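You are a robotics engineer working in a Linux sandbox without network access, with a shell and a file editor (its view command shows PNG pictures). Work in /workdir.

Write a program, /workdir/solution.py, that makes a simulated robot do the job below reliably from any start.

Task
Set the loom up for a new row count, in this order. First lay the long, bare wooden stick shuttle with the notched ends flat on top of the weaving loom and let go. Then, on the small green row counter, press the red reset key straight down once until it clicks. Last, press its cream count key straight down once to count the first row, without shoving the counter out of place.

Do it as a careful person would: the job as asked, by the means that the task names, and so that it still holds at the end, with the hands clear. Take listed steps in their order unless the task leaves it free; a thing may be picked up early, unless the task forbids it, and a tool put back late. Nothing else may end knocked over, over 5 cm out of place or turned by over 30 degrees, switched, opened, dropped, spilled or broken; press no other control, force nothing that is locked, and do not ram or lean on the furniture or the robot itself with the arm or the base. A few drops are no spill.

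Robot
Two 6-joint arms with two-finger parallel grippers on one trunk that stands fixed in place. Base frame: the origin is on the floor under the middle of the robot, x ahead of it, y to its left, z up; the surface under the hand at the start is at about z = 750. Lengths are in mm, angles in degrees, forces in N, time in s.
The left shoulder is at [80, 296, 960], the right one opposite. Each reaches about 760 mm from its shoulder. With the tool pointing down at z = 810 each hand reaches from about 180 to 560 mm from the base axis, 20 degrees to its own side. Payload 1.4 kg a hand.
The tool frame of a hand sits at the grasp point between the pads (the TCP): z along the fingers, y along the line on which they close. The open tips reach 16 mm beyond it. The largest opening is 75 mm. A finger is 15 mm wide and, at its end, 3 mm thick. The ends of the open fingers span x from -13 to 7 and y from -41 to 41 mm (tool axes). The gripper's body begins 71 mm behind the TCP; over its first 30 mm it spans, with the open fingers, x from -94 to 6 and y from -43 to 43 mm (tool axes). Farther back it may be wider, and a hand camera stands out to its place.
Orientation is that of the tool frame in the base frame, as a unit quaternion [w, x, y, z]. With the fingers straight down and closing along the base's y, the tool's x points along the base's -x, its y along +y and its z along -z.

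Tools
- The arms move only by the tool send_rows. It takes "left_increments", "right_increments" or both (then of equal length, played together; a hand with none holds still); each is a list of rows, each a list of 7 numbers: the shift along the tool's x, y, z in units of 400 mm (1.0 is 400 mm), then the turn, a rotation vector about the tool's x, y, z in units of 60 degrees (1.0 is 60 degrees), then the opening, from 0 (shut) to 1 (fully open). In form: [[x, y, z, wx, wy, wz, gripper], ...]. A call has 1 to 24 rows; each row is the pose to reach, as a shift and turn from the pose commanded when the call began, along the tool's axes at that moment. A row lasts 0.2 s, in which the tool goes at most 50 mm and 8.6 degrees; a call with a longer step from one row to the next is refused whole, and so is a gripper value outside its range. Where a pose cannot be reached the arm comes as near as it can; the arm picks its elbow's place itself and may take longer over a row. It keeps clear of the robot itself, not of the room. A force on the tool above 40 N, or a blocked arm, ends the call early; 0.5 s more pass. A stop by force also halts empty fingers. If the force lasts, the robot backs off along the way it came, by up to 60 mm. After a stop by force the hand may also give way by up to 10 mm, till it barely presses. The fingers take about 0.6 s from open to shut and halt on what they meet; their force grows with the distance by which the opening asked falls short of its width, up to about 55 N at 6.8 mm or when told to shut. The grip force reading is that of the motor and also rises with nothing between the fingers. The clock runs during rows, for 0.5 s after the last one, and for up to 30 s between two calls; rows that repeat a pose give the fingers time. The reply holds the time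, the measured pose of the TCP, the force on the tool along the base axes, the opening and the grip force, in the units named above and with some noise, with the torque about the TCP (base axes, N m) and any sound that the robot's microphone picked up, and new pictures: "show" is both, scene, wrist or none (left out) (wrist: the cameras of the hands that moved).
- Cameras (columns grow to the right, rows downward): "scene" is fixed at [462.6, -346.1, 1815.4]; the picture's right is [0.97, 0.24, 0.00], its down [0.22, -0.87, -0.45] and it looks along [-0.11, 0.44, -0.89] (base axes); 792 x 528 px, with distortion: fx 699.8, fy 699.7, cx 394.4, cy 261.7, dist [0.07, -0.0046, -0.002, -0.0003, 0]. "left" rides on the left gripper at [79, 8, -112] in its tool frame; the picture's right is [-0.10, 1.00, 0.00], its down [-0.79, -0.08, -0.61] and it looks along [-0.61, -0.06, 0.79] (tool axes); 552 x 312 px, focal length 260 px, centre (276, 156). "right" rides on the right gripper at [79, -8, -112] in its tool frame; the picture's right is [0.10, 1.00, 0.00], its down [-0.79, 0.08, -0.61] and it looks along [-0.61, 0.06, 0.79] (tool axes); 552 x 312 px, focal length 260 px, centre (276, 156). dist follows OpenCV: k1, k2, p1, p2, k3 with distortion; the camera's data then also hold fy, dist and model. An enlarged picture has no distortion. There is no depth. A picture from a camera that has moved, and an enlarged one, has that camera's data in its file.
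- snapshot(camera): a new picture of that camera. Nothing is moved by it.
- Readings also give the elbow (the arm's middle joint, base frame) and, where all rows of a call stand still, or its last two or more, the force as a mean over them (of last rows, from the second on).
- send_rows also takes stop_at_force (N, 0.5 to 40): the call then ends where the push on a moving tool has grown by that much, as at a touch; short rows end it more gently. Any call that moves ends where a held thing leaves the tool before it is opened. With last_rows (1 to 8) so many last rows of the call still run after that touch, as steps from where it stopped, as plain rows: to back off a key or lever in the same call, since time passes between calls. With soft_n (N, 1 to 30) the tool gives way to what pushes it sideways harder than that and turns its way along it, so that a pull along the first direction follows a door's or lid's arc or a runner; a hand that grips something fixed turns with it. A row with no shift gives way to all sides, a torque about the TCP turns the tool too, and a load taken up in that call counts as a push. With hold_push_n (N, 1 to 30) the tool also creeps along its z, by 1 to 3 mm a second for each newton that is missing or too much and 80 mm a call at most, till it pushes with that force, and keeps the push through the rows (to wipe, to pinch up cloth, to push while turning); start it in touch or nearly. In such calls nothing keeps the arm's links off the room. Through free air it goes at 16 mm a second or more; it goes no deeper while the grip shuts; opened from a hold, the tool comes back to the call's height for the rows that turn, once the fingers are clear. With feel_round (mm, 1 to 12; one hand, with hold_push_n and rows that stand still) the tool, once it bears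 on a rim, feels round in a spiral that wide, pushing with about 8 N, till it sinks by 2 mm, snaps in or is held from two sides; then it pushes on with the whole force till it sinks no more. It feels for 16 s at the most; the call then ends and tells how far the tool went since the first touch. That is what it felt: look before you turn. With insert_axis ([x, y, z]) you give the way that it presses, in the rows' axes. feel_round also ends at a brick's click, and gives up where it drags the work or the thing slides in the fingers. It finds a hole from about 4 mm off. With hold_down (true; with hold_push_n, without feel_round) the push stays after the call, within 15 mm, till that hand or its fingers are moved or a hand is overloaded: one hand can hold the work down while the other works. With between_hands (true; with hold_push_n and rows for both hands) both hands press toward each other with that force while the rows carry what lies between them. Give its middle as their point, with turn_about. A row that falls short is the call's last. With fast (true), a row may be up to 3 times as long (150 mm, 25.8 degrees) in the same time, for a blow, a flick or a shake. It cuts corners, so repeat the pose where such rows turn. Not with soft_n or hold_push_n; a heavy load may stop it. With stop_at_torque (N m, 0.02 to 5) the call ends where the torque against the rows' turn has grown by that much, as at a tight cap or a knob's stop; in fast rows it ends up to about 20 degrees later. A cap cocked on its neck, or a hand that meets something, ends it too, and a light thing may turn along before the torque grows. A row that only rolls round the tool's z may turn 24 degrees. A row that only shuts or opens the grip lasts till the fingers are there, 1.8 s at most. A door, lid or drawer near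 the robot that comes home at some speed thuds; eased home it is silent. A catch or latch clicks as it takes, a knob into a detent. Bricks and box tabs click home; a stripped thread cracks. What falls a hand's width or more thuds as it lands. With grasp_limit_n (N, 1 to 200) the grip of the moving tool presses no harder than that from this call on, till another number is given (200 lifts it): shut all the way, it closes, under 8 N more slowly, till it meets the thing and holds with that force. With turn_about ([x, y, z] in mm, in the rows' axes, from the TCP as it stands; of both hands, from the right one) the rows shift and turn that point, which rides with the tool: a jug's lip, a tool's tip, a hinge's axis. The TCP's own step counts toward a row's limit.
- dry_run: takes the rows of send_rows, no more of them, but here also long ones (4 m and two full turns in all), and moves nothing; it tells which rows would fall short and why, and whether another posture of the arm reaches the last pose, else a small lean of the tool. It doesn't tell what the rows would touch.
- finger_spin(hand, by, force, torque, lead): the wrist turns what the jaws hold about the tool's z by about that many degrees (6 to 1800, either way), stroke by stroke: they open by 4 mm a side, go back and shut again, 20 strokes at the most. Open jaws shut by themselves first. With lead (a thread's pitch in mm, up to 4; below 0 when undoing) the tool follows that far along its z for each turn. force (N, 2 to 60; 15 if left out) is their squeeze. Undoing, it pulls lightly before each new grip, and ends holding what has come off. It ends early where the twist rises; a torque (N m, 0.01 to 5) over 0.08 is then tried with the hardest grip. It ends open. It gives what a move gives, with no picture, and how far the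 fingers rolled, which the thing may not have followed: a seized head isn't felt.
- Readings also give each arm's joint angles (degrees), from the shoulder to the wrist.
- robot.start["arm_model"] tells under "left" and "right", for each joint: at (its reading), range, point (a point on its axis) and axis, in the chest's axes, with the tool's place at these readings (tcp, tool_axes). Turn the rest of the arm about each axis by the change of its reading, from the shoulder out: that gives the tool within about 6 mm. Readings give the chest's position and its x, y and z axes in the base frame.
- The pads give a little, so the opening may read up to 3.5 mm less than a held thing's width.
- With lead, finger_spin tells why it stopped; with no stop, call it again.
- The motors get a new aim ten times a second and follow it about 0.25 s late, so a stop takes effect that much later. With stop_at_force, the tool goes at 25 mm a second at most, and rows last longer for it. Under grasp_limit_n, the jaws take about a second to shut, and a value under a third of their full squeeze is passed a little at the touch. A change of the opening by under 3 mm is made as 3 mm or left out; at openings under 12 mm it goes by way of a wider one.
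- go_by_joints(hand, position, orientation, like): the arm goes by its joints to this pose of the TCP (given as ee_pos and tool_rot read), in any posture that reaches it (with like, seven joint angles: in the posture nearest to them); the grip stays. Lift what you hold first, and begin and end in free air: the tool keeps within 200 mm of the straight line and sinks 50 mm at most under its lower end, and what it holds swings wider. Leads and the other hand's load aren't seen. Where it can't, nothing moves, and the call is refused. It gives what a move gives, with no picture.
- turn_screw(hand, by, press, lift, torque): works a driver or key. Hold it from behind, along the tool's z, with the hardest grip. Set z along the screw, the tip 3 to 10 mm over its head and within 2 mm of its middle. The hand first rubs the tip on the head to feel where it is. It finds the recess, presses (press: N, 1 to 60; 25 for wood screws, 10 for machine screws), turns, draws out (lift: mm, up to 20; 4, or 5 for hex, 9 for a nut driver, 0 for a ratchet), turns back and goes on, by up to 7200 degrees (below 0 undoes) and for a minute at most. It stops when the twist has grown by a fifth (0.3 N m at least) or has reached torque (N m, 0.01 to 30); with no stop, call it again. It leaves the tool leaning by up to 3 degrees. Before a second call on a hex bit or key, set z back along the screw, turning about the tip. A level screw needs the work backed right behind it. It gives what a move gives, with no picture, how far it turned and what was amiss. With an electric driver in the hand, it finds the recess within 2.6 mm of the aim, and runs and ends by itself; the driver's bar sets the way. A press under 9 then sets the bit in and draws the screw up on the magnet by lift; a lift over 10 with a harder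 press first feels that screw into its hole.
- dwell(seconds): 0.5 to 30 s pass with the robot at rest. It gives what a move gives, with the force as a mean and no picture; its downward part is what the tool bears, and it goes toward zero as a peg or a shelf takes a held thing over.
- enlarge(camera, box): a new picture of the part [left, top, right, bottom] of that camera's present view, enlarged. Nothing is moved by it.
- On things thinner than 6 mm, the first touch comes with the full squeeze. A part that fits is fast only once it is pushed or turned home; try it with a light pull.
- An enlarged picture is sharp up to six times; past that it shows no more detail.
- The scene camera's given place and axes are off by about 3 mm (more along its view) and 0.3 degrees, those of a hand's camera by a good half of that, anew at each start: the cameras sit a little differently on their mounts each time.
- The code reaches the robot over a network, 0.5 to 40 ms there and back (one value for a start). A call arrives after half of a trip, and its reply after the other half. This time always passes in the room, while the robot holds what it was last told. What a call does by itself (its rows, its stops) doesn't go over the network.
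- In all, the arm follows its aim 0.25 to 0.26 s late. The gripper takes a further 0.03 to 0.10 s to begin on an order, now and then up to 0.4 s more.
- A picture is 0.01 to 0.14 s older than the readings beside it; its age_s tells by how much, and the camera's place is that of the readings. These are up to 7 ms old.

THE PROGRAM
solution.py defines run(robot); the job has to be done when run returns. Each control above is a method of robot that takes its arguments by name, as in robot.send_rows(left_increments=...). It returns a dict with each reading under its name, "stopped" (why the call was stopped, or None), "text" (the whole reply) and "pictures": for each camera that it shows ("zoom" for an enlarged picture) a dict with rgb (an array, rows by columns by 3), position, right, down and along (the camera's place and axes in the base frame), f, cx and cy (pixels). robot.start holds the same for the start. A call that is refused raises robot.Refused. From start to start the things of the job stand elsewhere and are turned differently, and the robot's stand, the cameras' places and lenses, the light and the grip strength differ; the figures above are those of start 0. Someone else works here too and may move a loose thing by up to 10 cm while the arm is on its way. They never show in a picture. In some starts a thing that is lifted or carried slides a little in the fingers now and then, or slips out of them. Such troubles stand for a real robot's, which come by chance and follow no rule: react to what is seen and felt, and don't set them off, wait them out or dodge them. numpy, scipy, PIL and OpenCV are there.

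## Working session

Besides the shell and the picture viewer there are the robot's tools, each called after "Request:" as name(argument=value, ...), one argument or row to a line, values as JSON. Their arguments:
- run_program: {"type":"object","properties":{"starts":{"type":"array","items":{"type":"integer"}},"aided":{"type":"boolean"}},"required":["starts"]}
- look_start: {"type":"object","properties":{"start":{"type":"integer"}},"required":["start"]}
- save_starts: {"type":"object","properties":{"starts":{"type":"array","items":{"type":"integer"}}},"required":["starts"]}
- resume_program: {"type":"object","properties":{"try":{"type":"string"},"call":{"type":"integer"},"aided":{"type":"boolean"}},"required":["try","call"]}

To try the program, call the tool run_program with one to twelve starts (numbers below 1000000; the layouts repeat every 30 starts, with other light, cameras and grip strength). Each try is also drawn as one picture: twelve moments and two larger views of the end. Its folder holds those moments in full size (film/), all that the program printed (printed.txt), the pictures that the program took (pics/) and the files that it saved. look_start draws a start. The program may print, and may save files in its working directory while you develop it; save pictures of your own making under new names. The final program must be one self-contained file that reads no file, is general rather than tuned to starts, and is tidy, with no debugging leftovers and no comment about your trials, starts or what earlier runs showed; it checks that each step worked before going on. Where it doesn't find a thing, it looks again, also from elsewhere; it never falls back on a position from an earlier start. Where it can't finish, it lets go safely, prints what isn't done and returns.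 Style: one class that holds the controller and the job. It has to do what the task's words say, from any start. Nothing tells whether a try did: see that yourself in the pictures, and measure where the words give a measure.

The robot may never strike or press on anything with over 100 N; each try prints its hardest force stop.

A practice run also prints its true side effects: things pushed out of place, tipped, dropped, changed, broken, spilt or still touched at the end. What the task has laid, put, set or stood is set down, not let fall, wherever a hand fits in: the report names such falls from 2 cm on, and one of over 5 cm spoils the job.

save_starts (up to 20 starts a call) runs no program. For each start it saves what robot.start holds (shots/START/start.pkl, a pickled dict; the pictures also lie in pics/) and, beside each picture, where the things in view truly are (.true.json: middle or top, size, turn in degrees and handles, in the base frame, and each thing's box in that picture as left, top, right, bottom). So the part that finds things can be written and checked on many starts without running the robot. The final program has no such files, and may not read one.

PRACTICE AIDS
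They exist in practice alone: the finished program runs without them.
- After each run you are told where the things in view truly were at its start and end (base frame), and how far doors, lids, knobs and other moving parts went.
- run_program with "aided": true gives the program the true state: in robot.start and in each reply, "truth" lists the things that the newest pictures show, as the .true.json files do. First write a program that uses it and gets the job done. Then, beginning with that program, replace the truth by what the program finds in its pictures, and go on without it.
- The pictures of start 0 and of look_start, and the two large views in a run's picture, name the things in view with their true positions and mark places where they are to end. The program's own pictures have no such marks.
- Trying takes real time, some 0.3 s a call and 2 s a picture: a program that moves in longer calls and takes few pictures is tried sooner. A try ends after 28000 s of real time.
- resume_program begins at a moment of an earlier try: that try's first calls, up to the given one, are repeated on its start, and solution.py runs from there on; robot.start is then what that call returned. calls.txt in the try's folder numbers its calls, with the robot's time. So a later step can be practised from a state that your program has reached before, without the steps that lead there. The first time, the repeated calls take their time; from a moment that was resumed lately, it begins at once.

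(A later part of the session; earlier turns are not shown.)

View /workdir/dev/v.png

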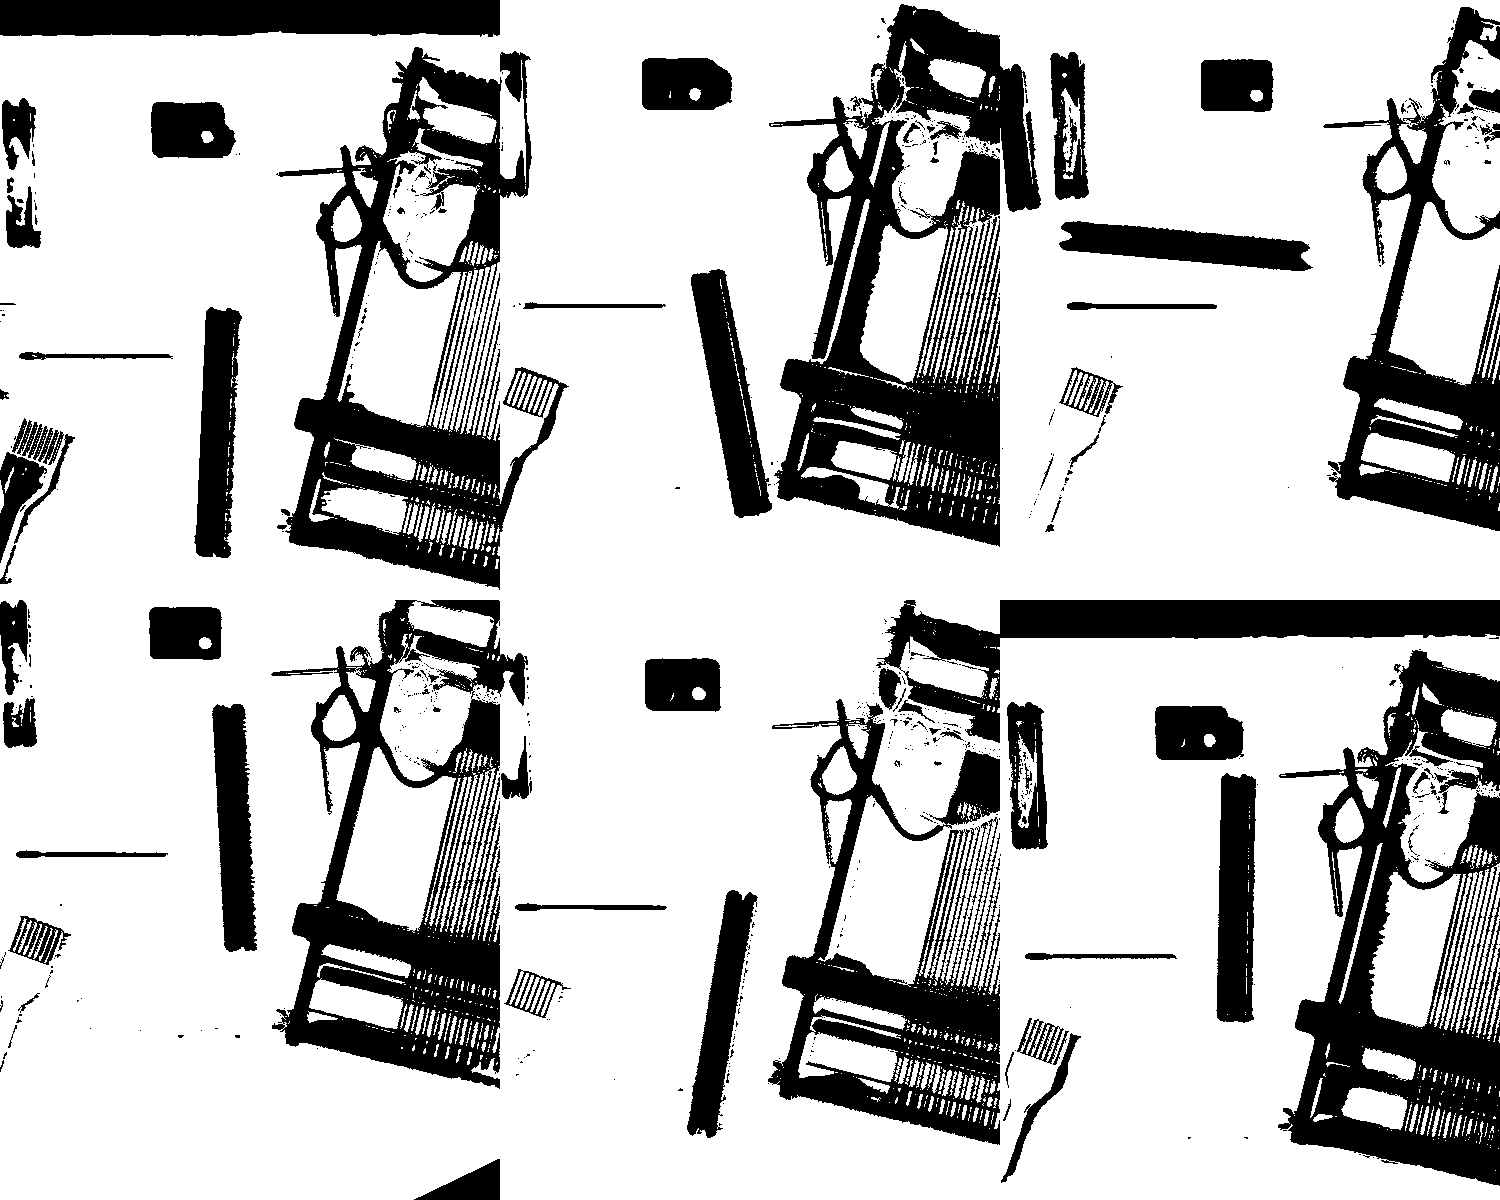

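```bash
cd /workdir; ls; wc dev/p1.py dev/p2.py; cat dev/mk.sh; cat dev/p1.py
```

```text
__pycache__
dev
pics
runs
shots
solution.py
start0
  359  2450 18206 dev/p1.py
  622  3612 32026 dev/p2.py
  981  6062 50232 total
cd /workdir; cat dev/p1.py dev/p2.py > dev/job.py; cat dev/job.py dev/dbg.py > solution.py; python3 -m py_compile solution.py
"""Lay the stick shuttle on the loom, reset the row counter and count the first row.

Lengths are in mm and angles in degrees. A pose is a pair (position, rotation matrix). Things are
placed in the base frame as the scene camera sees it. The motors' readings are off from that frame,
so each hand is tied to it by matching the table's wood grain in its own camera.
"""
import itertools

import cv2
import numpy as np
from scipy import ndimage
from scipy.spatial.transform import Rotation

STEPS = ["laying the shuttle on the loom", "resetting the counter", "counting the first row"]

UP = np.array([0.0, 0.0, 1.0])
TABLE_Z = 750.0
WORK_AREA = (120, 920, -520, 620)  # x from, x to, y from, y to

# The shuttle, about the middle of its top face, x along it.
SHUTTLE_THICK = 7.0
SHUTTLE_WIDTH = 28.0
SHUTTLE_HALF = 123.0
SHUTTLE_END = [(118, -14), (123, -8), (108, 0), (123, 8), (118, 14)]

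# The loom, about its middle, x along the warp. Bars are (x, y, length in x, length in y).
FRAME_Z = TABLE_Z + 24.0
WARP_Z = TABLE_Z + 21.5
LOOM_HALF = (250.0, 168.0)
LOOM_BARS = [(0, 160, 496, 16), (0, -160, 496, 16), (226, 0, 30, 320), (-226, 0, 30, 320),
             (127, 0, 30, 376), (170, 0, 15, 320), (-164, 0, 15, 320)]
BARE_WARP = (-35.0, 95.0, -65.0, 98.0)  # x from, x to, y from, y to

# The row counter, about the middle of its top face. Keys are (x, y, radius).
COUNTER_Z = TABLE_Z + 17.0
KEYS = {"reset": (11.0, 20.0, 6.0), "count": (11.0, -14.0, 9.5)}
KEY_HEIGHT = 5.5
DISPLAY = (-20.0, -6.0, -20.0, 20.0)  # x from, x to, y from, y to

# The robot.
JOINTS = [0, 1, 3, 4, 5, 6]
MAX_OPENING = 75.0
TIP = np.array([0.0, 0.0, 16.0])  # middle of the fingers' end face, tool frame
TIP_EDGE = np.array([5.5, 0.0, 16.0])  # its edge on the camera's side
CAMERA = np.array([79.0, 0.0, -112.0])
TRUNK_X = 185.0  # a hand's camera has to stay ahead of this
PARK = {"left": ((230, 540, 960), 30), "right": ((230, -540, 960), -30)}
LOOKOUTS = [("left", (380, 60, 980), -15), ("right", (330, -120, 980), 15), ("left", (400, 300, 990), 0)]
# Ways to take the shuttle, the best first: hand, least bend of the elbow, most pitch of the hand.
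REACHES = [("left", 46, 30), ("left", 34, 30), ("right", 46, 30), ("right", 30, 30),
           ("right", 20, 40), ("left", 20, 40)]
CARRY_Z = TABLE_Z + 76.0  # of the shuttle's underside, clear of the heddle bar


class LoomJob:
    """The robot's controller and the job."""

    def __init__(self, robot):
        self.robot = robot
        self.now = robot.start
        self.rng = np.random.default_rng(0)
        self.opening = {hand: self.now[hand + "_grip_width"] for hand in PARK}
        self.fixes = {hand: [] for hand in PARK}
        self.latest = {}
        self.grain_map = self.bare_map = self.loom = None
        self.held = None  # the shuttle's pose in the tool frame
        self.clicks = 0
        self.steps_done = 0

    # ---------------------------------------------------------------- geometry

    @staticmethod
    def turn(vector):
        return Rotation.from_rotvec(vector, degrees=True).as_matrix()

    @staticmethod
    def turn_of(matrix):
        return Rotation.from_matrix(matrix).as_rotvec(degrees=True)

    @staticmethod
    def heading(rot):
        return np.degrees(np.arctan2(rot[1, 0], rot[0, 0]))

    @staticmethod
    def chain(first, second):
        return first[0] + first[1] @ second[0], first[1] @ second[1]

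    @staticmethod
    def undo(pose):
        return -pose[1].T @ pose[0], pose[1].T

    @staticmethod
    def raised(pose, height):
        return pose[0] + height * UP, pose[1]

    def level(self, position, yaw):
        return np.array(position, float), self.turn(yaw * UP)

    def tool_down(self, yaw, pitch=0.0):
        """Fingers down, the camera looking toward yaw, the tips swung that way by pitch."""
        return self.turn(yaw * UP) @ self.turn([0, -pitch, 0]) @ np.diag([-1.0, 1.0, -1.0])

    def search(self, score, spread, start=None, rounds=14, tries=400):
        """Cross-entropy search. score(samples, stage) goes from coarse (0) to fine (1)."""
        mean = np.zeros(len(spread)) if start is None else start
        cov = np.diag(np.square(spread, dtype=float))
        for i in range(rounds):
            samples = self.rng.multivariate_normal(mean, cov, tries * (3 if i < 3 else 1))
            best = samples[np.argsort(-score(samples, i / (rounds - 1)))[:30]]
            cov = 0.3 * cov + 0.7 * (best - mean).T @ (best - mean) / len(best)
            mean = best.mean(0)
        return mean

    # ---------------------------------------------------------------- pictures

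    @staticmethod
    def project(cam, points):
        """Array indices (column, row) of points in a camera's picture."""
        d = np.asarray(points, float) - cam["position"]
        depth = np.maximum(d @ cam["along"], 1e-3)
        x, y = d @ cam["right"] / depth, d @ cam["down"] / depth
        if cam.get("dist") is not None:
            k1, k2, p1, p2, k3 = cam["dist"]
            r2 = np.minimum(x * x + y * y, 2.0)
            gain = 1 + k1 * r2 + k2 * r2 ** 2 + k3 * r2 ** 3
            x, y = (x * gain + 2 * p1 * x * y + p2 * (r2 + 2 * x * x),
                    y * gain + p1 * (r2 + 2 * y * y) + 2 * p2 * x * y)
        pixels = np.stack([cam["cx"] + cam["f"] * x, cam["cy"] + cam.get("fy", cam["f"]) * y], -1)
        return np.clip(pixels - 0.5, -1e4, 1e4)

    @staticmethod
    def grid(area, z, step=1.0):
        x, y = np.meshgrid(np.arange(area[0], area[1], step), np.arange(area[2], area[3], step),
                           indexing="ij")
        return np.dstack([x, y, np.full_like(x, z)])

    def rectify(self, cam, points):
        """The picture's colours at a grid of points, and which of the points are in view."""
        pixels = self.project(cam, points).astype(np.float32)
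        rows, columns = cam["rgb"].shape[:2]
        seen = ((pixels >= 1) & (pixels <= [columns - 2, rows - 2])).all(-1)
        rgb = cv2.remap(cam["rgb"], pixels[..., 0], pixels[..., 1], cv2.INTER_CUBIC)
        return rgb.astype(np.float32), seen

    @staticmethod
    def blur(image, sigma):
        return cv2.GaussianBlur(image.astype(np.float32), (0, 0), sigma)

    @staticmethod
    def paleness(rgb):
        """High on pale wood and white yarn, low on the orange table and on dark things."""
        rgb = rgb.astype(np.float32)
        low, high = rgb.min(-1), rgb.max(-1)
        return low / (high + 10) * np.clip((high - 50) / 110, 0, 1)

    def is_table(self, rgb):
        """Where a rectified picture shows bare table, also under a sheen."""
        r, g, b = np.moveaxis(self.blur(rgb, 0.8) + 4, -1, 0)
        usual = cv2.medianBlur(np.uint8(np.clip(b / r, 0, 1) * 255), 75) / 255
        return (r > 50) & (b / r < np.clip(usual + 0.17, 0.55, 0.8)) & (0.3 * r < g) & (g < 0.88 * r)

    def grain(self, rgb, valid):
        """The table's wood grain at even contrast, and the mask where it shows."""
        mask = ndimage.binary_erosion(valid & self.is_table(rgb), iterations=3).astype(np.float32)

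        def smooth(image, sigma):
            return self.blur(image * mask, sigma) / (self.blur(mask, sigma) + 1e-4)

        level = np.log(rgb[..., 1] + 10)
        detail = smooth(level, 1) - smooth(level, 5)
        return detail / np.sqrt(smooth(detail ** 2, 8) + 0.004 ** 2) * mask, mask

    # ---------------------------------------------------------------- finding things

    @staticmethod
    def polygon(corners, counts):
        """Points along an anticlockwise polygon's sides and their outward normals."""
        corners = np.array([(x, y, 0.0) for x, y in corners])
        points, normals = [], []
        for a, b, count in zip(corners, np.roll(corners, -1, 0), counts):
            points += [a + (i + 0.5) / count * (b - a) for i in range(count)]
            normals += [np.cross(b - a, UP) / np.linalg.norm(b - a)] * count
        return np.array(points), np.array(normals)

    def fit_outline(self, cam, light, outline, pose, spread, reaches, pivot=(0, 0, 0)):
        """Fit an outline that is lighter inside than outside to a picture, starting from pose.

        spread says how far it may shift along its own axes and turn about them at pivot. Gives the
        pose and which of the outline's points lie on an edge.
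        """
        spread = np.array(spread, float)
        fine = max(reaches[1], 0.8 * np.linalg.norm(pose[0] - cam["position"]) / cam["f"])

        def poses(samples):
            turns = self.turn(samples[:, 3:])
            return pose[0] + (samples[:, :3] + pivot - turns @ pivot) @ pose[1].T, pose[1] @ turns

        def edges(samples, reach):
            middles, rots = poses(samples)
            sides = []
            for offset in (-reach, reach):
                points = (outline[0] + offset * outline[1]) @ rots.transpose(0, 2, 1)
                pixels = self.project(cam, points + middles[:, None])
                sides.append(ndimage.map_coordinates(light, [pixels[..., 1], pixels[..., 0]],
                                                     order=1, cval=np.nan))
            return np.clip(np.nan_to_num(sides[0] - sides[1]), -0.1, 0.4) * (sides[0] > 0.42)

        def score(samples, stage):
            reach = np.interp(stage, [0, 0.6], [reaches[0], fine])
            return edges(samples, reach).mean(1) - 0.0015 * np.square(samples / spread).sum(1)

        best = self.search(score, spread, rounds=18)[None]
        middles, rots = poses(best)
        return (middles[0], rots[0]), edges(best, 1.7 * fine)[0] > 0.08

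    def fit_shuttle(self, cam, pose, spread, pivot=(0, 0, 0)):
        """The shuttle's pose near a guess, and how much of its sides and of its ends shows."""
        outline = self.polygon([(x * s, y * s) for s in (1, -1) for x, y in SHUTTLE_END],
                               [2, 4, 4, 2, 30] * 2)
        thread = int(np.clip(1.6 * cam["f"] / np.linalg.norm(pose[0] - cam["position"]), 0, 3))
        pale = self.blur(ndimage.grey_opening(self.paleness(cam["rgb"]), 2 * thread + 1), 0.7)
        pose, shows = self.fit_outline(cam, pale, outline, pose, spread, (6.0, 1.5), pivot)
        at_end = np.abs(outline[1][:, 0]) > 0.1
        return pose, shows[~at_end].mean(), shows[at_end].mean()

    def fit_counter(self, cam, pose, spread):
        """The counter's pose near a guess, from its keys and display; None if they don't show."""
        x0, x1, y0, y1 = DISPLAY
        parts = [self.polygon([(x0, y0), (x1, y0), (x1, y1), (x0, y1)], [4, 10, 4, 10])]
        angles = np.radians(np.arange(0, 360, 12))
        normals = np.stack([np.cos(angles), np.sin(angles), 0 * angles], 1)
        for x, y, radius in KEYS.values():
            away = normals @ (pose[1].T @ (pose[0] - cam["position"]) + [x, y, 0]) > 0
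            heights = np.where(away, KEY_HEIGHT - 1, 0.5)
            parts.append(([x, y, 0] + radius * normals + heights[:, None] * UP, normals))
        outline = [np.vstack(column) for column in zip(*parts)]
        red = self.blur(cam["rgb"][..., 0], 0.8)
        column, row = self.project(cam, pose[0] + pose[1] @ [*KEYS["count"][:2], 0])
        white = ndimage.map_coordinates(ndimage.maximum_filter(red, 41), [[row], [column]], order=0)
        pose, shows = self.fit_outline(cam, red / max(white[0], 60), outline, pose, spread, (3.0, 0.7))
        shares = [part.mean() for part in np.split(shows, [len(parts[0][0]), -len(angles)])]
        return pose if min(shares) > 0.5 and np.mean(shares) > 0.7 else None

    def match_turned(self, image, draw, size, yaws, step):
        """Best places (score, x, y, yaw) of a drawn template in a map, one for each yaw."""
        half = int(size / step)
        padded = cv2.copyMakeBorder(image, half, half, half, half, cv2.BORDER_CONSTANT, value=0)
        local = self.grid((-half * step, half * step + 1, -half * step, half * step + 1), 0, step)
        found = []
        for yaw in yaws:
            x, y, _ = np.moveaxis(local @ self.turn(yaw * UP), -1, 0)
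            response = draw(x, y, lambda mask: cv2.matchTemplate(
                padded, (mask / mask.sum()).astype(np.float32), cv2.TM_CCORR))
            for _ in range(2):
                i, j = np.unravel_index(response.argmax(), response.shape)
                found.append((response[i, j], WORK_AREA[0] + i * step, WORK_AREA[2] + j * step, yaw))
                response[max(i - half // 3, 0):i + half // 3, max(j - half // 3, 0):j + half // 3] = -1
        return sorted(found, reverse=True)

    def find_loom(self, cam):
        """The loom's pose, from the pattern of its pale bars."""
        def bars(x, y, margin):
            return np.any([(np.abs(x - bx) < lx / 2 + margin) & (np.abs(y - by) < ly / 2 + margin)
                           for bx, by, lx, ly in LOOM_BARS], 0)

        def draw(x, y, mean_under):
            return mean_under(bars(x, y, 0)) - mean_under(bars(x, y, 20) & ~bars(x, y, 6))

        rgb, seen = self.rectify(cam, self.grid(WORK_AREA, FRAME_Z, 2.0))
        pale = self.paleness(rgb) * seen
        coarse = cv2.resize(pale, None, fx=0.5, fy=0.5, interpolation=cv2.INTER_AREA)
        _, x, y, yaw = self.match_turned(coarse, draw, 330, range(-180, 180, 3), 4.0)[0]
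        local = self.grid((-275, 275, -215, 215), 0, 5.0).reshape(-1, 3)
        inside = local[bars(*local.T[:2], 0)][::3]
        beside = local[bars(*local.T[:2], 14) & ~bars(*local.T[:2], 3)][::3]

        def score(samples, _stage):
            rots = self.turn((yaw + samples[:, 2:]) * UP).transpose(0, 2, 1)
            origin = samples[:, None, :2] + [x - WORK_AREA[0], y - WORK_AREA[2]]
            means = [ndimage.map_coordinates(
                pale, np.moveaxis((points @ rots)[..., :2] + origin, -1, 0) / 2, order=1).mean(1)
                for points in (inside, beside)]
            return means[0] - means[1]

        best = self.search(score, [4, 4, 1.5], rounds=6, tries=120)
        if score(best[None], 1)[0] < 0.12:
            return None
        return self.level([x + best[0], y + best[1], WARP_Z], yaw + best[2])

    def shuttle_candidates(self, cam):
        """Poses and scores of the pale strips of the shuttle's size, the likeliest first."""
        def draw(x, y, mean_under):
            along = np.abs(x) < 105
            sides = [mean_under(along & (np.abs(y - s * 23) < 5)) for s in (1, -1)]
            ends = [mean_under((np.abs(x - s * 134) < 7) & (np.abs(y) < 12)) for s in (1, -1)]
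            strip = np.min([mean_under((np.abs(x - s) < 35) & (np.abs(y) < 10))
                            for s in (-70, 0, 70)], 0)
            return np.minimum(strip - np.max(sides + ends, 0), 0.3) + 0.2 * (
                strip - np.mean(sides + ends, 0))

        top = TABLE_Z + SHUTTLE_THICK
        rgb, seen = self.rectify(cam, self.grid(WORK_AREA, top, 2.5))
        kept = []
        for _, x, y, yaw in self.match_turned(self.paleness(rgb) * seen, draw, 150,
                                              range(-90, 90, 3), 2.5):
            if len(kept) < 8 and all(np.hypot(x - p[0], y - p[1]) > 35 for p, _ in kept):
                kept.append(self.level([x, y, top], yaw))
        fits = [self.fit_shuttle(cam, pose, [6, 3, 0.2, 0.2, 0.2, 2]) for pose in kept]
        return sorted(fits, key=lambda fit: -fit[1] - fit[2])

    def find_counter(self, cam, area):
        """The counter's pose: a red disc in a green ring, with the cream key and display by it."""
        points = self.grid(area, COUNTER_Z + 3)
        rgb, seen = self.rectify(cam, points)
        r, g, _ = np.moveaxis(self.blur(rgb, 0.7), -1, 0)
        redness = (r - g) / (r + g + 10) * seen
        distance = np.hypot(*np.mgrid[-12:13, -12:13])
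        disc, ring = distance < 5, (distance > 8) & (distance < 12)
        response = (cv2.filter2D(np.clip(redness / 0.2, 0, 1), -1, disc / disc.sum())
                    * cv2.filter2D(np.clip(-redness / 0.06, 0, 1), -1, ring / ring.sum()))
        face = self.grid((-22, 22, -32, 32), 0, 2.0).reshape(-1, 3)
        x, y, radius = KEYS["count"]
        light = np.hypot(face[:, 0] - x, face[:, 1] - y) < radius
        light |= (face[:, 0] > DISPLAY[0]) & (face[:, 0] < DISPLAY[1]) & (abs(face[:, 1]) < DISPLAY[3])
        reset = np.array([*KEYS["reset"][:2], 0])
        rots = self.turn(np.arange(0, 360, 4)[:, None] * UP)
        whiteness = rgb.min(-1)
        for _ in range(3):
            i, j = np.unravel_index(response.argmax(), response.shape)
            if response[i, j] < 0.15:
                break
            response[max(i - 12, 0):i + 12, max(j - 12, 0):j + 12] = 0
            cells = ((face - reset) @ rots.transpose(0, 2, 1))[..., :2] + [i, j]
            values = ndimage.map_coordinates(whiteness, np.moveaxis(cells, -1, 0), order=1)
            rot = rots[np.argmax(values[:, light].mean(1) - values[:, ~light].mean(1))]
            pose = self.fit_counter(cam, (points[i, j] - 3 * UP - rot @ reset, rot),
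                                    [2, 2, 0.3, 0.2, 0.2, 4])
            if pose is not None:
                return pose
        return None

    def read_display(self, cam, counter):
        """The counter's three digits, each as 0, 1 or ?, or None where they can't be made out."""
        x0, x1, y0, y1 = DISPLAY
        step = 0.125
        points = self.grid((x0 - 1, x1 + 1, y0 + 3, y1 - 3), 0, step) @ counter[1].T + counter[0]
        rgb, seen = self.rectify(cam, points)
        light = self.blur(rgb[..., 1], 1)
        labels, _ = ndimage.label(light < 0.62 * ndimage.maximum_filter(light, (1, 61)))
        digits = []
        for label, (rows, columns) in enumerate(ndimage.find_objects(labels), 1):
            mark = labels[rows, columns] == label
            height, width = np.array(mark.shape) * step
            if 7 < height < 13.5 and width < 10:
                hole = ndimage.binary_fill_holes(mark) & ~mark
                ring = hole[:, mark.shape[1] // 2].mean() > 0.55 and hole[len(hole) // 2].any()
                stem = not hole.any() and mark.mean(0).max() > 0.9 and np.median(mark.sum(1)) * step < 3.2
                digits.append((columns.start, "0" if ring else "1" if stem else "?"))
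        return "".join(d for _, d in sorted(digits)) if seen.all() and len(digits) == 3 else None
```

```bash
cd /workdir; sed -n 1,420p dev/p2.py
```

```text
    # ---------------------------------------------------------------- kinematics

    def forward(self, hand, joints):
        """The TCP's pose at these joint angles and its Jacobian (mm and degrees per degree)."""
        model = self.robot.start["arm_model"][hand]
        rot = np.array(self.robot.start["chest axes"]).T
        shift = np.array(self.robot.start["chest position"])
        axes, points = [], []
        for angle, i in zip(joints, JOINTS):
            axis, point = np.array(model["axis"][i]), np.array(model["point"][i])
            axes.append(rot @ axis)
            points.append(rot @ point + shift)
            rot = rot @ cv2.Rodrigues(axis * np.radians(angle - model["at"][i]))[0]
            shift = points[-1] - rot @ point
        pos, axes = rot @ model["tcp"] + shift, np.array(axes)
        jacobian = np.vstack([np.radians(np.cross(axes, pos - np.array(points))).T, axes.T])
        return (pos, rot @ np.array(model["tool_axes"]).T), jacobian

    def inverse(self, hand, pose, margin=3.0):
        """Joint angles that reach a pose at least margin from their ends, or None."""
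        limits = np.array(self.robot.start["arm_model"][hand]["range"])[JOINTS]
        joints = np.array([0.0, 40.0, 80.0, 50.0, 90.0, 0.0])
        weights = np.array([1, 1, 1, 3, 3, 3.0])
        for _ in range(30):
            (pos, rot), jacobian = self.forward(hand, joints)
            miss = weights * np.r_[pose[0] - pos, self.turn_of(pose[1] @ rot.T)]
            if np.linalg.norm(miss) < 0.3:
                return joints
            jacobian = jacobian * weights[:, None]
            step = np.linalg.solve(jacobian.T @ jacobian + 0.01 * np.eye(6), jacobian.T @ miss)
            step *= min(1, 25 / np.abs(step).max())
            joints = np.clip(joints + step, limits[:, 0] + margin, limits[:, 1] - margin)
        return None

    def bend(self, hand, pose):
        """How far the elbow is bent at a pose, 0 if out of reach. A stretched arm moves in jerks."""
        joints = self.inverse(hand, pose) if self.clears_trunk(pose) else None
        return 0.0 if joints is None else joints[2]

    @staticmethod
    def clears_trunk(pose):
        return (pose[0] + pose[1] @ CAMERA)[0] > TRUNK_X

    def joints(self, hand):
        return np.array(self.now[hand + "_joint angles"])[JOINTS]

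    def read_pose(self, hand):
        w, x, y, z = self.now[hand + "_tool_rot"]
        return np.array(self.now[hand + "_ee_pos"]), Rotation.from_quat([x, y, z, w]).as_matrix()

    # ---------------------------------------------------------------- where a hand truly is

    def error_basis(self, hand, joints):
        """How joint offsets, the scene camera's error and flex at the wrist shift and turn a hand."""
        (pos, rot), jacobian = self.forward(hand, joints)
        lever = np.radians(np.cross(np.eye(3), pos - self.robot.start["pictures"]["scene"]["position"]))
        zero = np.zeros((3, 3))
        others = np.block([[np.eye(3), lever.T, zero], [zero, np.eye(3), rot]])
        return np.hstack([jacobian, others]) * ([1.2] * 6 + [5] * 3 + [0.3] * 3 + [1.5] * 3)

    def error_at(self, hand, joints):
        """The shift and turn from a read to a true pose, from the fixes in postures like this."""
        rows, values = [np.eye(15)], [np.zeros(15)]
        for at, error in self.fixes[hand]:
            weights = np.array([1, 0.6, 1, 4, 4, 4]) / np.hypot(1, np.linalg.norm(at - joints) / 30)
            rows.append(self.error_basis(hand, at) * weights[:, None])
            values.append(error * weights)
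        causes = np.linalg.lstsq(np.vstack(rows), np.concatenate(values), rcond=None)[0]
        return self.error_basis(hand, joints) @ causes

    def true_pose(self, hand):
        pos, rot = self.read_pose(hand)
        error = self.error_at(hand, self.joints(hand))
        return pos + error[:3], self.turn(error[3:]) @ rot

    def as_read(self, hand, pose):
        """What the motors will read when the hand is truly at pose."""
        joints = self.inverse(hand, pose, 0)
        error = self.error_at(hand, self.joints(hand) if joints is None else joints)
        return pose[0] - error[:3], self.turn(-error[3:]) @ pose[1]

    def corrected(self, hand, cam, error=None):
        """A picture from this hand's camera with the camera's true place."""
        if hand == "scene":
            return cam
        if error is None:
            error = self.error_at(hand, self.joints(hand))
        tcp, rot = self.read_pose(hand)[0], self.turn(error[3:])
        return {**cam, "position": rot @ (cam["position"] - tcp) + tcp + error[:3],
                **{axis: rot @ cam[axis] for axis in ("right", "down", "along")}}

    def match_grain(self, hand, cam, error, spread, reach):
        """Refine a hand's error so that the grain it sees lies on the map's. Gives it and its fit."""
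        view = self.corrected(hand, cam, error)
        points = self.grid(WORK_AREA, TABLE_Z)
        near = np.square(points - view["position"]).sum(-1) < (
            2.8 * view["f"] * (view["position"][2] - TABLE_Z))
        if not near.any():
            return error, 0.0
        window = ndimage.find_objects(np.uint8(near))[0]
        points, (known, known_mask) = points[window], (layer[window] for layer in self.grain_map)
        rgb, seen = self.rectify(view, points)
        grain, mask = self.grain(rgb, seen & near[window])
        scores, middles, half = [], [], 16
        edge = half + reach
        for i, j in itertools.product(*(range(edge, n - edge, 22) for n in mask.shape)):
            patch = np.s_[i - half:i + half + 1, j - half:j + half + 1]
            if mask[patch].mean() > 0.5 and known_mask[patch].mean() > 0.4:
                scores.append(cv2.matchTemplate(known[i - edge:i + edge + 1, j - edge:j + edge + 1],
                                                grain[patch], cv2.TM_CCORR) / grain[patch].size)
                middles.append(points[i, j])
        if len(scores) < 25:
            return error, 0.0
        scores, middles = np.array(scores), np.array(middles)
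        widened = {width: ndimage.maximum_filter(scores, (1, width, width)) for width in (1, 3, 5, 7)}
        tcp = self.read_pose(hand)[0]
        rays = (middles - view["position"]) @ self.turn(error[3:])

        def score(samples, stage):
            rots = self.turn(samples[:, 3:])
            origins = rots @ (cam["position"] - tcp) + tcp + samples[:, :3]
            ways = rays @ rots.transpose(0, 2, 1)
            lengths = (TABLE_Z - origins[:, 2:]) / ways[..., 2]
            shifts = origins[:, None] + ways * lengths[..., None] - middles + reach
            width = 1 + 2 * int(np.clip(reach / 6 - 8 * stage, 0, 3))
            index = np.broadcast_to(np.arange(len(middles)), lengths.shape)
            return ndimage.map_coordinates(widened[width], [index, shifts[..., 0], shifts[..., 1]],
                                           order=1).mean(1)

        best = self.search(score, spread, error, rounds=12 + reach // 2, tries=300 + 8 * reach)
        return best, score(best[None], 1)[0]

    def take_fix(self, hand, cam):
        """Learn from a picture of the table where the hand truly is. Tells whether that worked."""
        stages = [(24, 1.0), (10, 0.3), (5, 0.1)]
        for first in (1, 0) if self.fixes[hand] else (0, 0):
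            error, fit = self.error_at(hand, self.joints(hand)), 0.0
            for reach, scale in stages[first:]:
                spread = scale * np.array([9, 9, 6, 3.5, 3.5, 3.5])
                error, fit = self.match_grain(hand, cam, error, spread, reach)
            if fit > 0.33:
                self.fixes[hand].append((self.joints(hand), error))
                return True
        return False

    # ---------------------------------------------------------------- moving

    def send(self, hand, poses):
        """Play poses, as the motors read them, as steps from where the hand is."""
        pos, rot = self.read_pose(hand)
        rows = [[*(rot.T @ (p - pos) / 400), *(self.turn_of(rot.T @ r) / 60),
                 self.opening[hand] / MAX_OPENING] for p, r in poses]
        self.now = self.robot.send_rows(**{hand + "_increments": np.array(rows).tolist()})
        self.clicks += str(self.now.get("heard")).count("click")

    def between(self, start, end, count):
        turn = self.turn_of(end[1] @ start[1].T)
        return [(start[0] + t * (end[0] - start[0]), self.turn(t * turn) @ start[1])
                for t in np.arange(1, count + 1) / count]

    def line(self, hand, pose, speed=30.0):
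        """Go straight to a true pose, by at most speed a row."""
        start, end = self.read_pose(hand), self.as_read(hand, pose)
        count = max(np.linalg.norm(end[0] - start[0]) / speed,
                    np.linalg.norm(self.turn_of(end[1] @ start[1].T)) / min(speed / 5, 8))
        self.send(hand, self.between(start, end, int(np.clip(np.ceil(count), 1, 24))))

    def travel(self, hand, pose):
        """Swing through free air to a true pose by the joints, never below the lower end."""
        goal = self.inverse(hand, self.as_read(hand, pose), 0.5)
        if goal is None:
            goal = self.inverse(hand, pose, 0)
        if goal is None:
            raise RuntimeError(f"the {hand} hand can't reach {np.round(pose[0])}")
        for _ in range(4):
            start, (pos, rot) = self.joints(hand), self.read_pose(hand)
            path = [self.forward(hand, start + t * (goal - start))[0] for t in np.linspace(0, 1, 161)]
            floor = min(path[0][0][2], path[-1][0][2])
            path = [(np.r_[p[:2], max(p[2], floor)], r) for p, r in path]
            rows = []
            for here, after in zip(path, path[1:] + path[-1:]):
                if (after is here or np.linalg.norm(after[0] - pos) > 42
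                        or np.linalg.norm(self.turn_of(after[1] @ rot.T)) > 7.5):
                    pos, rot = here
                    rows.append(here)
            self.send(hand, rows[:24])
            if np.linalg.norm(self.read_pose(hand)[0] - path[-1][0]) < 14:
                return
        raise RuntimeError(f"the {hand} arm was held up on its way")

    def set_opening(self, hand, opening):
        self.opening[hand] = opening
        self.send(hand, [self.read_pose(hand)] * 4)

    def outward(self, hand):
        """The level direction from the elbow to the hand."""
        way = np.r_[(self.read_pose(hand)[0] - self.now[hand + "_elbow"])[:2], 0]
        return way / np.linalg.norm(way)

    def rise(self, hand, height, speed=25.0):
        """Go up till the TCP is at this height, drawing back where the arm's reach asks for it."""
        pos, rot = self.true_pose(hand)
        goals = [(np.r_[pos[:2], height] - back * self.outward(hand), rot) for back in range(0, 150, 10)]
        goal = next((goal for goal in goals if self.bend(hand, goal) > 25), goals[0])
        for _ in range(3):
            if self.true_pose(hand)[0][2] < height - 5:
                self.line(hand, self.raised(goal, 5), speed)

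    def park(self, hand):
        pos, yaw = PARK[hand]
        if np.linalg.norm(self.read_pose(hand)[0] - pos) > 40:
            self.rise(hand, TABLE_Z + 115)
            self.travel(hand, (np.array(pos, float), self.tool_down(yaw)))

    def nudge(self, hand, pose, down, gain=0.7):
        """Sink by down and make up a share of what is amiss sideways and in turn. Gives the sinking."""
        (pos, rot), (true_pos, true_rot) = self.read_pose(hand), self.true_pose(hand)
        shift = np.r_[gain * (pose[0] - true_pos)[:2], -down]
        turn = gain * self.turn_of(pose[1] @ true_rot.T)
        count = int(max(np.linalg.norm(shift) / 8, np.linalg.norm(turn) / 2)) + 1
        self.send(hand, self.between((pos, rot), (pos + shift, self.turn(turn) @ rot), min(count, 24)))
        return pos[2] - self.read_pose(hand)[0][2]

    def gap(self, hand, pose):
        return self.true_pose(hand)[0][2] - pose[0][2]

    def hover(self, hand, pose, height, within):
        """Come down to height over a true pose and centre on it. Tells whether that worked.

        Sinking in short steps keeps the joints' friction on one side, so the hand runs true.
        """
        for _ in range(18):
            miss = self.true_pose(hand)[0] - pose[0]
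            gap = miss[2] - height
            if gap < 2 and np.hypot(*miss[:2]) < within:
                return True
            self.nudge(hand, pose, np.clip(0.6 * gap, 0 if gap < 2 else 2.5, 25))
            if self.now["stopped"] or self.now[hand + "_wrist_force"][2] > 11:
                return False
        return np.hypot(*miss[:2]) < 2 * within

    def touch_down(self, hand, pose, beyond):
        """Sink till the hand is held up or is beyond mm under pose. Gives its height over pose."""
        behind = 0.0
        for _ in range(24):
            gap = self.gap(hand, pose)
            if gap < -beyond or behind > (4 if gap < 3 else 10):
                break
            step = np.clip(0.5 * gap, 2.5, 6)
            behind = max(0.0, behind + 0.85 * step - self.nudge(hand, pose, step, 0.5 * (gap > 3)))
            if self.now["stopped"]:
                break
        return self.gap(hand, pose)

    # ---------------------------------------------------------------- looking

    def picture(self, camera):
        self.latest[camera] = self.robot.snapshot(camera=camera)["pictures"][camera]
        return self.latest[camera]

    def close_up(self, camera, middle, radius):
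        """An enlarged picture round a point, from a camera that hasn't moved since its last one."""
        cam = self.corrected(camera, self.latest[camera])
        rows, columns = cam["rgb"].shape[:2]
        size = 2 * radius * cam["f"] / np.linalg.norm(middle - cam["position"])
        half = np.array([columns, rows]) / 2 * np.clip(size / rows, 1 / 6, 0.9)
        centre = np.clip(self.project(cam, middle), half, [columns, rows] - half)
        box = [int(value) for value in (*(centre - half), *(centre + half))]
        return self.corrected(camera, self.robot.enlarge(camera=camera, box=box)["pictures"]["zoom"])

    def survey(self):
        """Take the scene camera's picture with both arms out of the way."""
        for hand in PARK:
            self.park(hand)
        self.picture("scene")

    def views(self):
        """Cameras and their pictures: the survey, parts of it enlarged, then views from the hands."""
        yield "scene", self.latest["scene"]
        for middle in ((350, 0), (550, -30), (500, 250), (450, -250)):
            yield "scene", self.close_up("scene", np.r_[middle, TABLE_Z], 260)
        self.map_table([])
        for hand, pos, yaw in LOOKOUTS:
            self.travel(hand, (np.array(pos, float), self.tool_down(yaw, 25)))
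            self.take_fix(hand, self.picture(hand))
            yield hand, self.corrected(hand, self.latest[hand])
            self.survey()
            yield "scene", self.latest["scene"]

    def look_for(self, name, find):
        """What find(camera, picture) makes of the first view in which it finds the thing."""
        for camera, cam in self.views():
            found = find(camera, cam)
            if found is not None:
                if camera != "scene":
                    self.survey()
                return found
        raise RuntimeError(f"the {name} wasn't found")

    def map_table(self, middles):
        """Map the table's grain and its bare parts, in finer detail round the given points."""
        points = self.grid(WORK_AREA, TABLE_Z)
        rgb, seen = self.rectify(self.latest["scene"], points)
        for middle in middles:
            finer, covered = self.rectify(self.close_up("scene", middle, 200), points)
            both = covered & seen
            finer *= np.median(rgb[both], 0) / np.maximum(np.median(finer[both], 0), 1)
            rgb[covered] = finer[covered]
        self.grain_map = self.grain(rgb, seen)
        red = np.uint8(np.clip(rgb[..., 0], 0, 255))
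        self.bare_map = self.is_table(rgb) & seen & (red > 0.72 * cv2.medianBlur(red, 15))

    def on_loom(self, point, margin=0.0):
        local = self.loom[1].T @ (point - self.loom[0])
        return bool((np.abs(local[:2]) < np.add(LOOM_HALF, margin)).all())

    def lies_free(self, shuttle, margin=-8.0):
        """Whether no part of the shuttle is over the loom or within margin of it."""
        return not any(self.on_loom(shuttle[0] + x * shuttle[1][:, 0], margin)
                       for x in np.linspace(-SHUTTLE_HALF, SHUTTLE_HALF, 5))

    def find_shuttle(self, camera, cam):
        """The shuttle's pose from a picture and a close-up of each likely strip, or None."""
        for pose, sides, ends in self.shuttle_candidates(cam)[:3]:
            if sides + ends < 1.0:
                break
            spread = [4, 2, 0.2, 0.2, 0.2, 1.5]
            if not self.lies_free(pose):
                ray = pose[0] - cam["position"]
                lift = (WARP_Z - TABLE_Z) * (1 if self.on_loom(pose[0]) else 0.5)
                pose, spread = (pose[0] + ray * lift / ray[2], pose[1]), [5, 4, 1, 0.3, 1, 2]
            pose, sides, ends = self.fit_shuttle(self.close_up(camera, pose[0], 150), pose, spread)
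            if sides > 0.6 and ends > 0.6:
                return pose
        return None

    # ---------------------------------------------------------------- planning the carry

    def grip_pose(self, shuttle, grip):
        """The TCP's pose for a grip (offset toward the shuttle's near end, pitch)."""
        offset, pitch = grip
        rot = self.tool_down(0, pitch)
        return self.chain(shuttle, ([-offset, 0, -SHUTTLE_THICK] - rot @ TIP_EDGE, rot))

    def aloft(self, shuttle):
        """The shuttle level at carrying height over a pose."""
        return self.level([*shuttle[0][:2], CARRY_Z + SHUTTLE_THICK], self.heading(shuttle[1]))

    def cluttered(self, shuttle, place, area):
        """The share of an area, in the axes of place, that is neither bare table nor shuttle."""
        points = self.grid(area, 0, 2.0).reshape(-1, 3) @ place[1].T + place[0]
        local = (points - shuttle[0]) @ shuttle[1]
        own = (np.abs(local[:, 0]) < SHUTTLE_HALF + 7) & (np.abs(local[:, 1]) < SHUTTLE_WIDTH / 2 + 5)
        cells = (points[:, :2] - [WORK_AREA[0], WORK_AREA[2]]).T
        return np.mean(~own & (ndimage.map_coordinates(np.uint8(self.bare_map), cells, order=0) == 0))

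    def places_on_loom(self):
        """Shuttle poses on the bare warp, those straight across it first."""
        y = (BARE_WARP[2] + BARE_WARP[3]) / 2 - 3
        return [self.chain(self.loom, self.level([x, y, SHUTTLE_THICK], sign * angle))
                for angle, x in ((90, 20), (90, -5), (72, 20), (72, 5), (56, 25)) for sign in (1, -1)]

    def places_on_table(self, shuttle):
        """Clear places on the table within the left hand's easy reach, the nearest first."""
        spots = self.grid((400, 620, -160, 80), TABLE_Z + SHUTTLE_THICK, 20).reshape(-1, 3)
        spots = sorted(spots, key=lambda spot: np.linalg.norm(spot - shuttle[0]))
        places = (self.level(spot, yaw) for spot in spots for yaw in (-10, 0, -20))
        clear = (place for place in places if self.lies_free(place, 60)
                 and self.cluttered(shuttle, place, (-142, 142, -36, 36)) < 0.003
                 and self.bend("left", self.grip_pose(place, (35, 25))) > 50)
        return list(itertools.islice(clear, 12))

    def plan(self, shuttle, hand, places, bend, most_pitch):
        """The best (shuttle pose, grip, place) with which a hand can take it to one of places."""
        options = []
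        for flip, offset, pitch in itertools.product((0, 180), (0, 20, 35, 50, 65, 80, 95),
                                                     range(10, most_pitch + 1, 5)):
            pose = (shuttle[0], shuttle[1] @ self.turn(flip * UP))
            cost = offset / 25 + (pitch / 20) ** 2
            if self.lies_free(shuttle):
                cost += 100 * self.cluttered(shuttle, pose, (-offset - 12, -offset + 20, -32, 32))
            options.append((cost, pose, (offset, pitch)))
        for _, pose, grip in sorted(options, key=lambda option: option[0]):
            def reaches(least, poses):
                return all(self.bend(hand, self.grip_pose(p, grip)) > least for p in poses)

            if reaches(bend, [pose]) and reaches(bend - 10, [self.aloft(pose)]):
                for place in places:
                    way = self.between(self.aloft(pose), self.aloft(place), 5)
                    if reaches(bend, [place]) and reaches(bend - 10, way):
                        return pose, grip, place
        return None

    # ---------------------------------------------------------------- the shuttle

    def holds(self, hand):
        return abs(self.now[hand + "_grip_width"] - SHUTTLE_WIDTH + 1.5) < 4.5

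    def sight_shuttle(self, hand, shuttle, slack):
        """The shuttle's pose from the hand's camera, else the scene's; None if it isn't as expected."""
        cam = self.picture(hand)
        fixed = self.take_fix(hand, cam)
        sure = [0.7, 0.3, 0.3] if self.lies_free(shuttle) and fixed else [5, 3, 3]
        spread = [slack, slack, *sure, 1.5 if fixed else 3]
        pose, sides, ends = self.fit_shuttle(self.corrected(hand, cam), shuttle, spread)
        if sides < 0.55 or ends < 0.3:
            pose, sides, ends = self.fit_shuttle(self.close_up("scene", shuttle[0], 150), shuttle,
                                                 [2, 2, 0.2, 0.2, 0.2, 1])
            if not self.fixes[hand] or sides < 0.12 or ends < 0.35:
                return None
        if self.lies_free(pose):
            return self.level([*pose[0][:2], TABLE_Z + SHUTTLE_THICK], self.heading(pose[1]))
        return pose

    def pick(self, hand, shuttle, grip):
        """Grip the shuttle by its edges. Tells whether that worked."""
        self.opening[hand] = SHUTTLE_WIDTH + 18
        pos, rot = self.grip_pose(shuttle, grip)
        view = pos - (SHUTTLE_HALF - 30 - grip[0]) * shuttle[1][:, 0]
```

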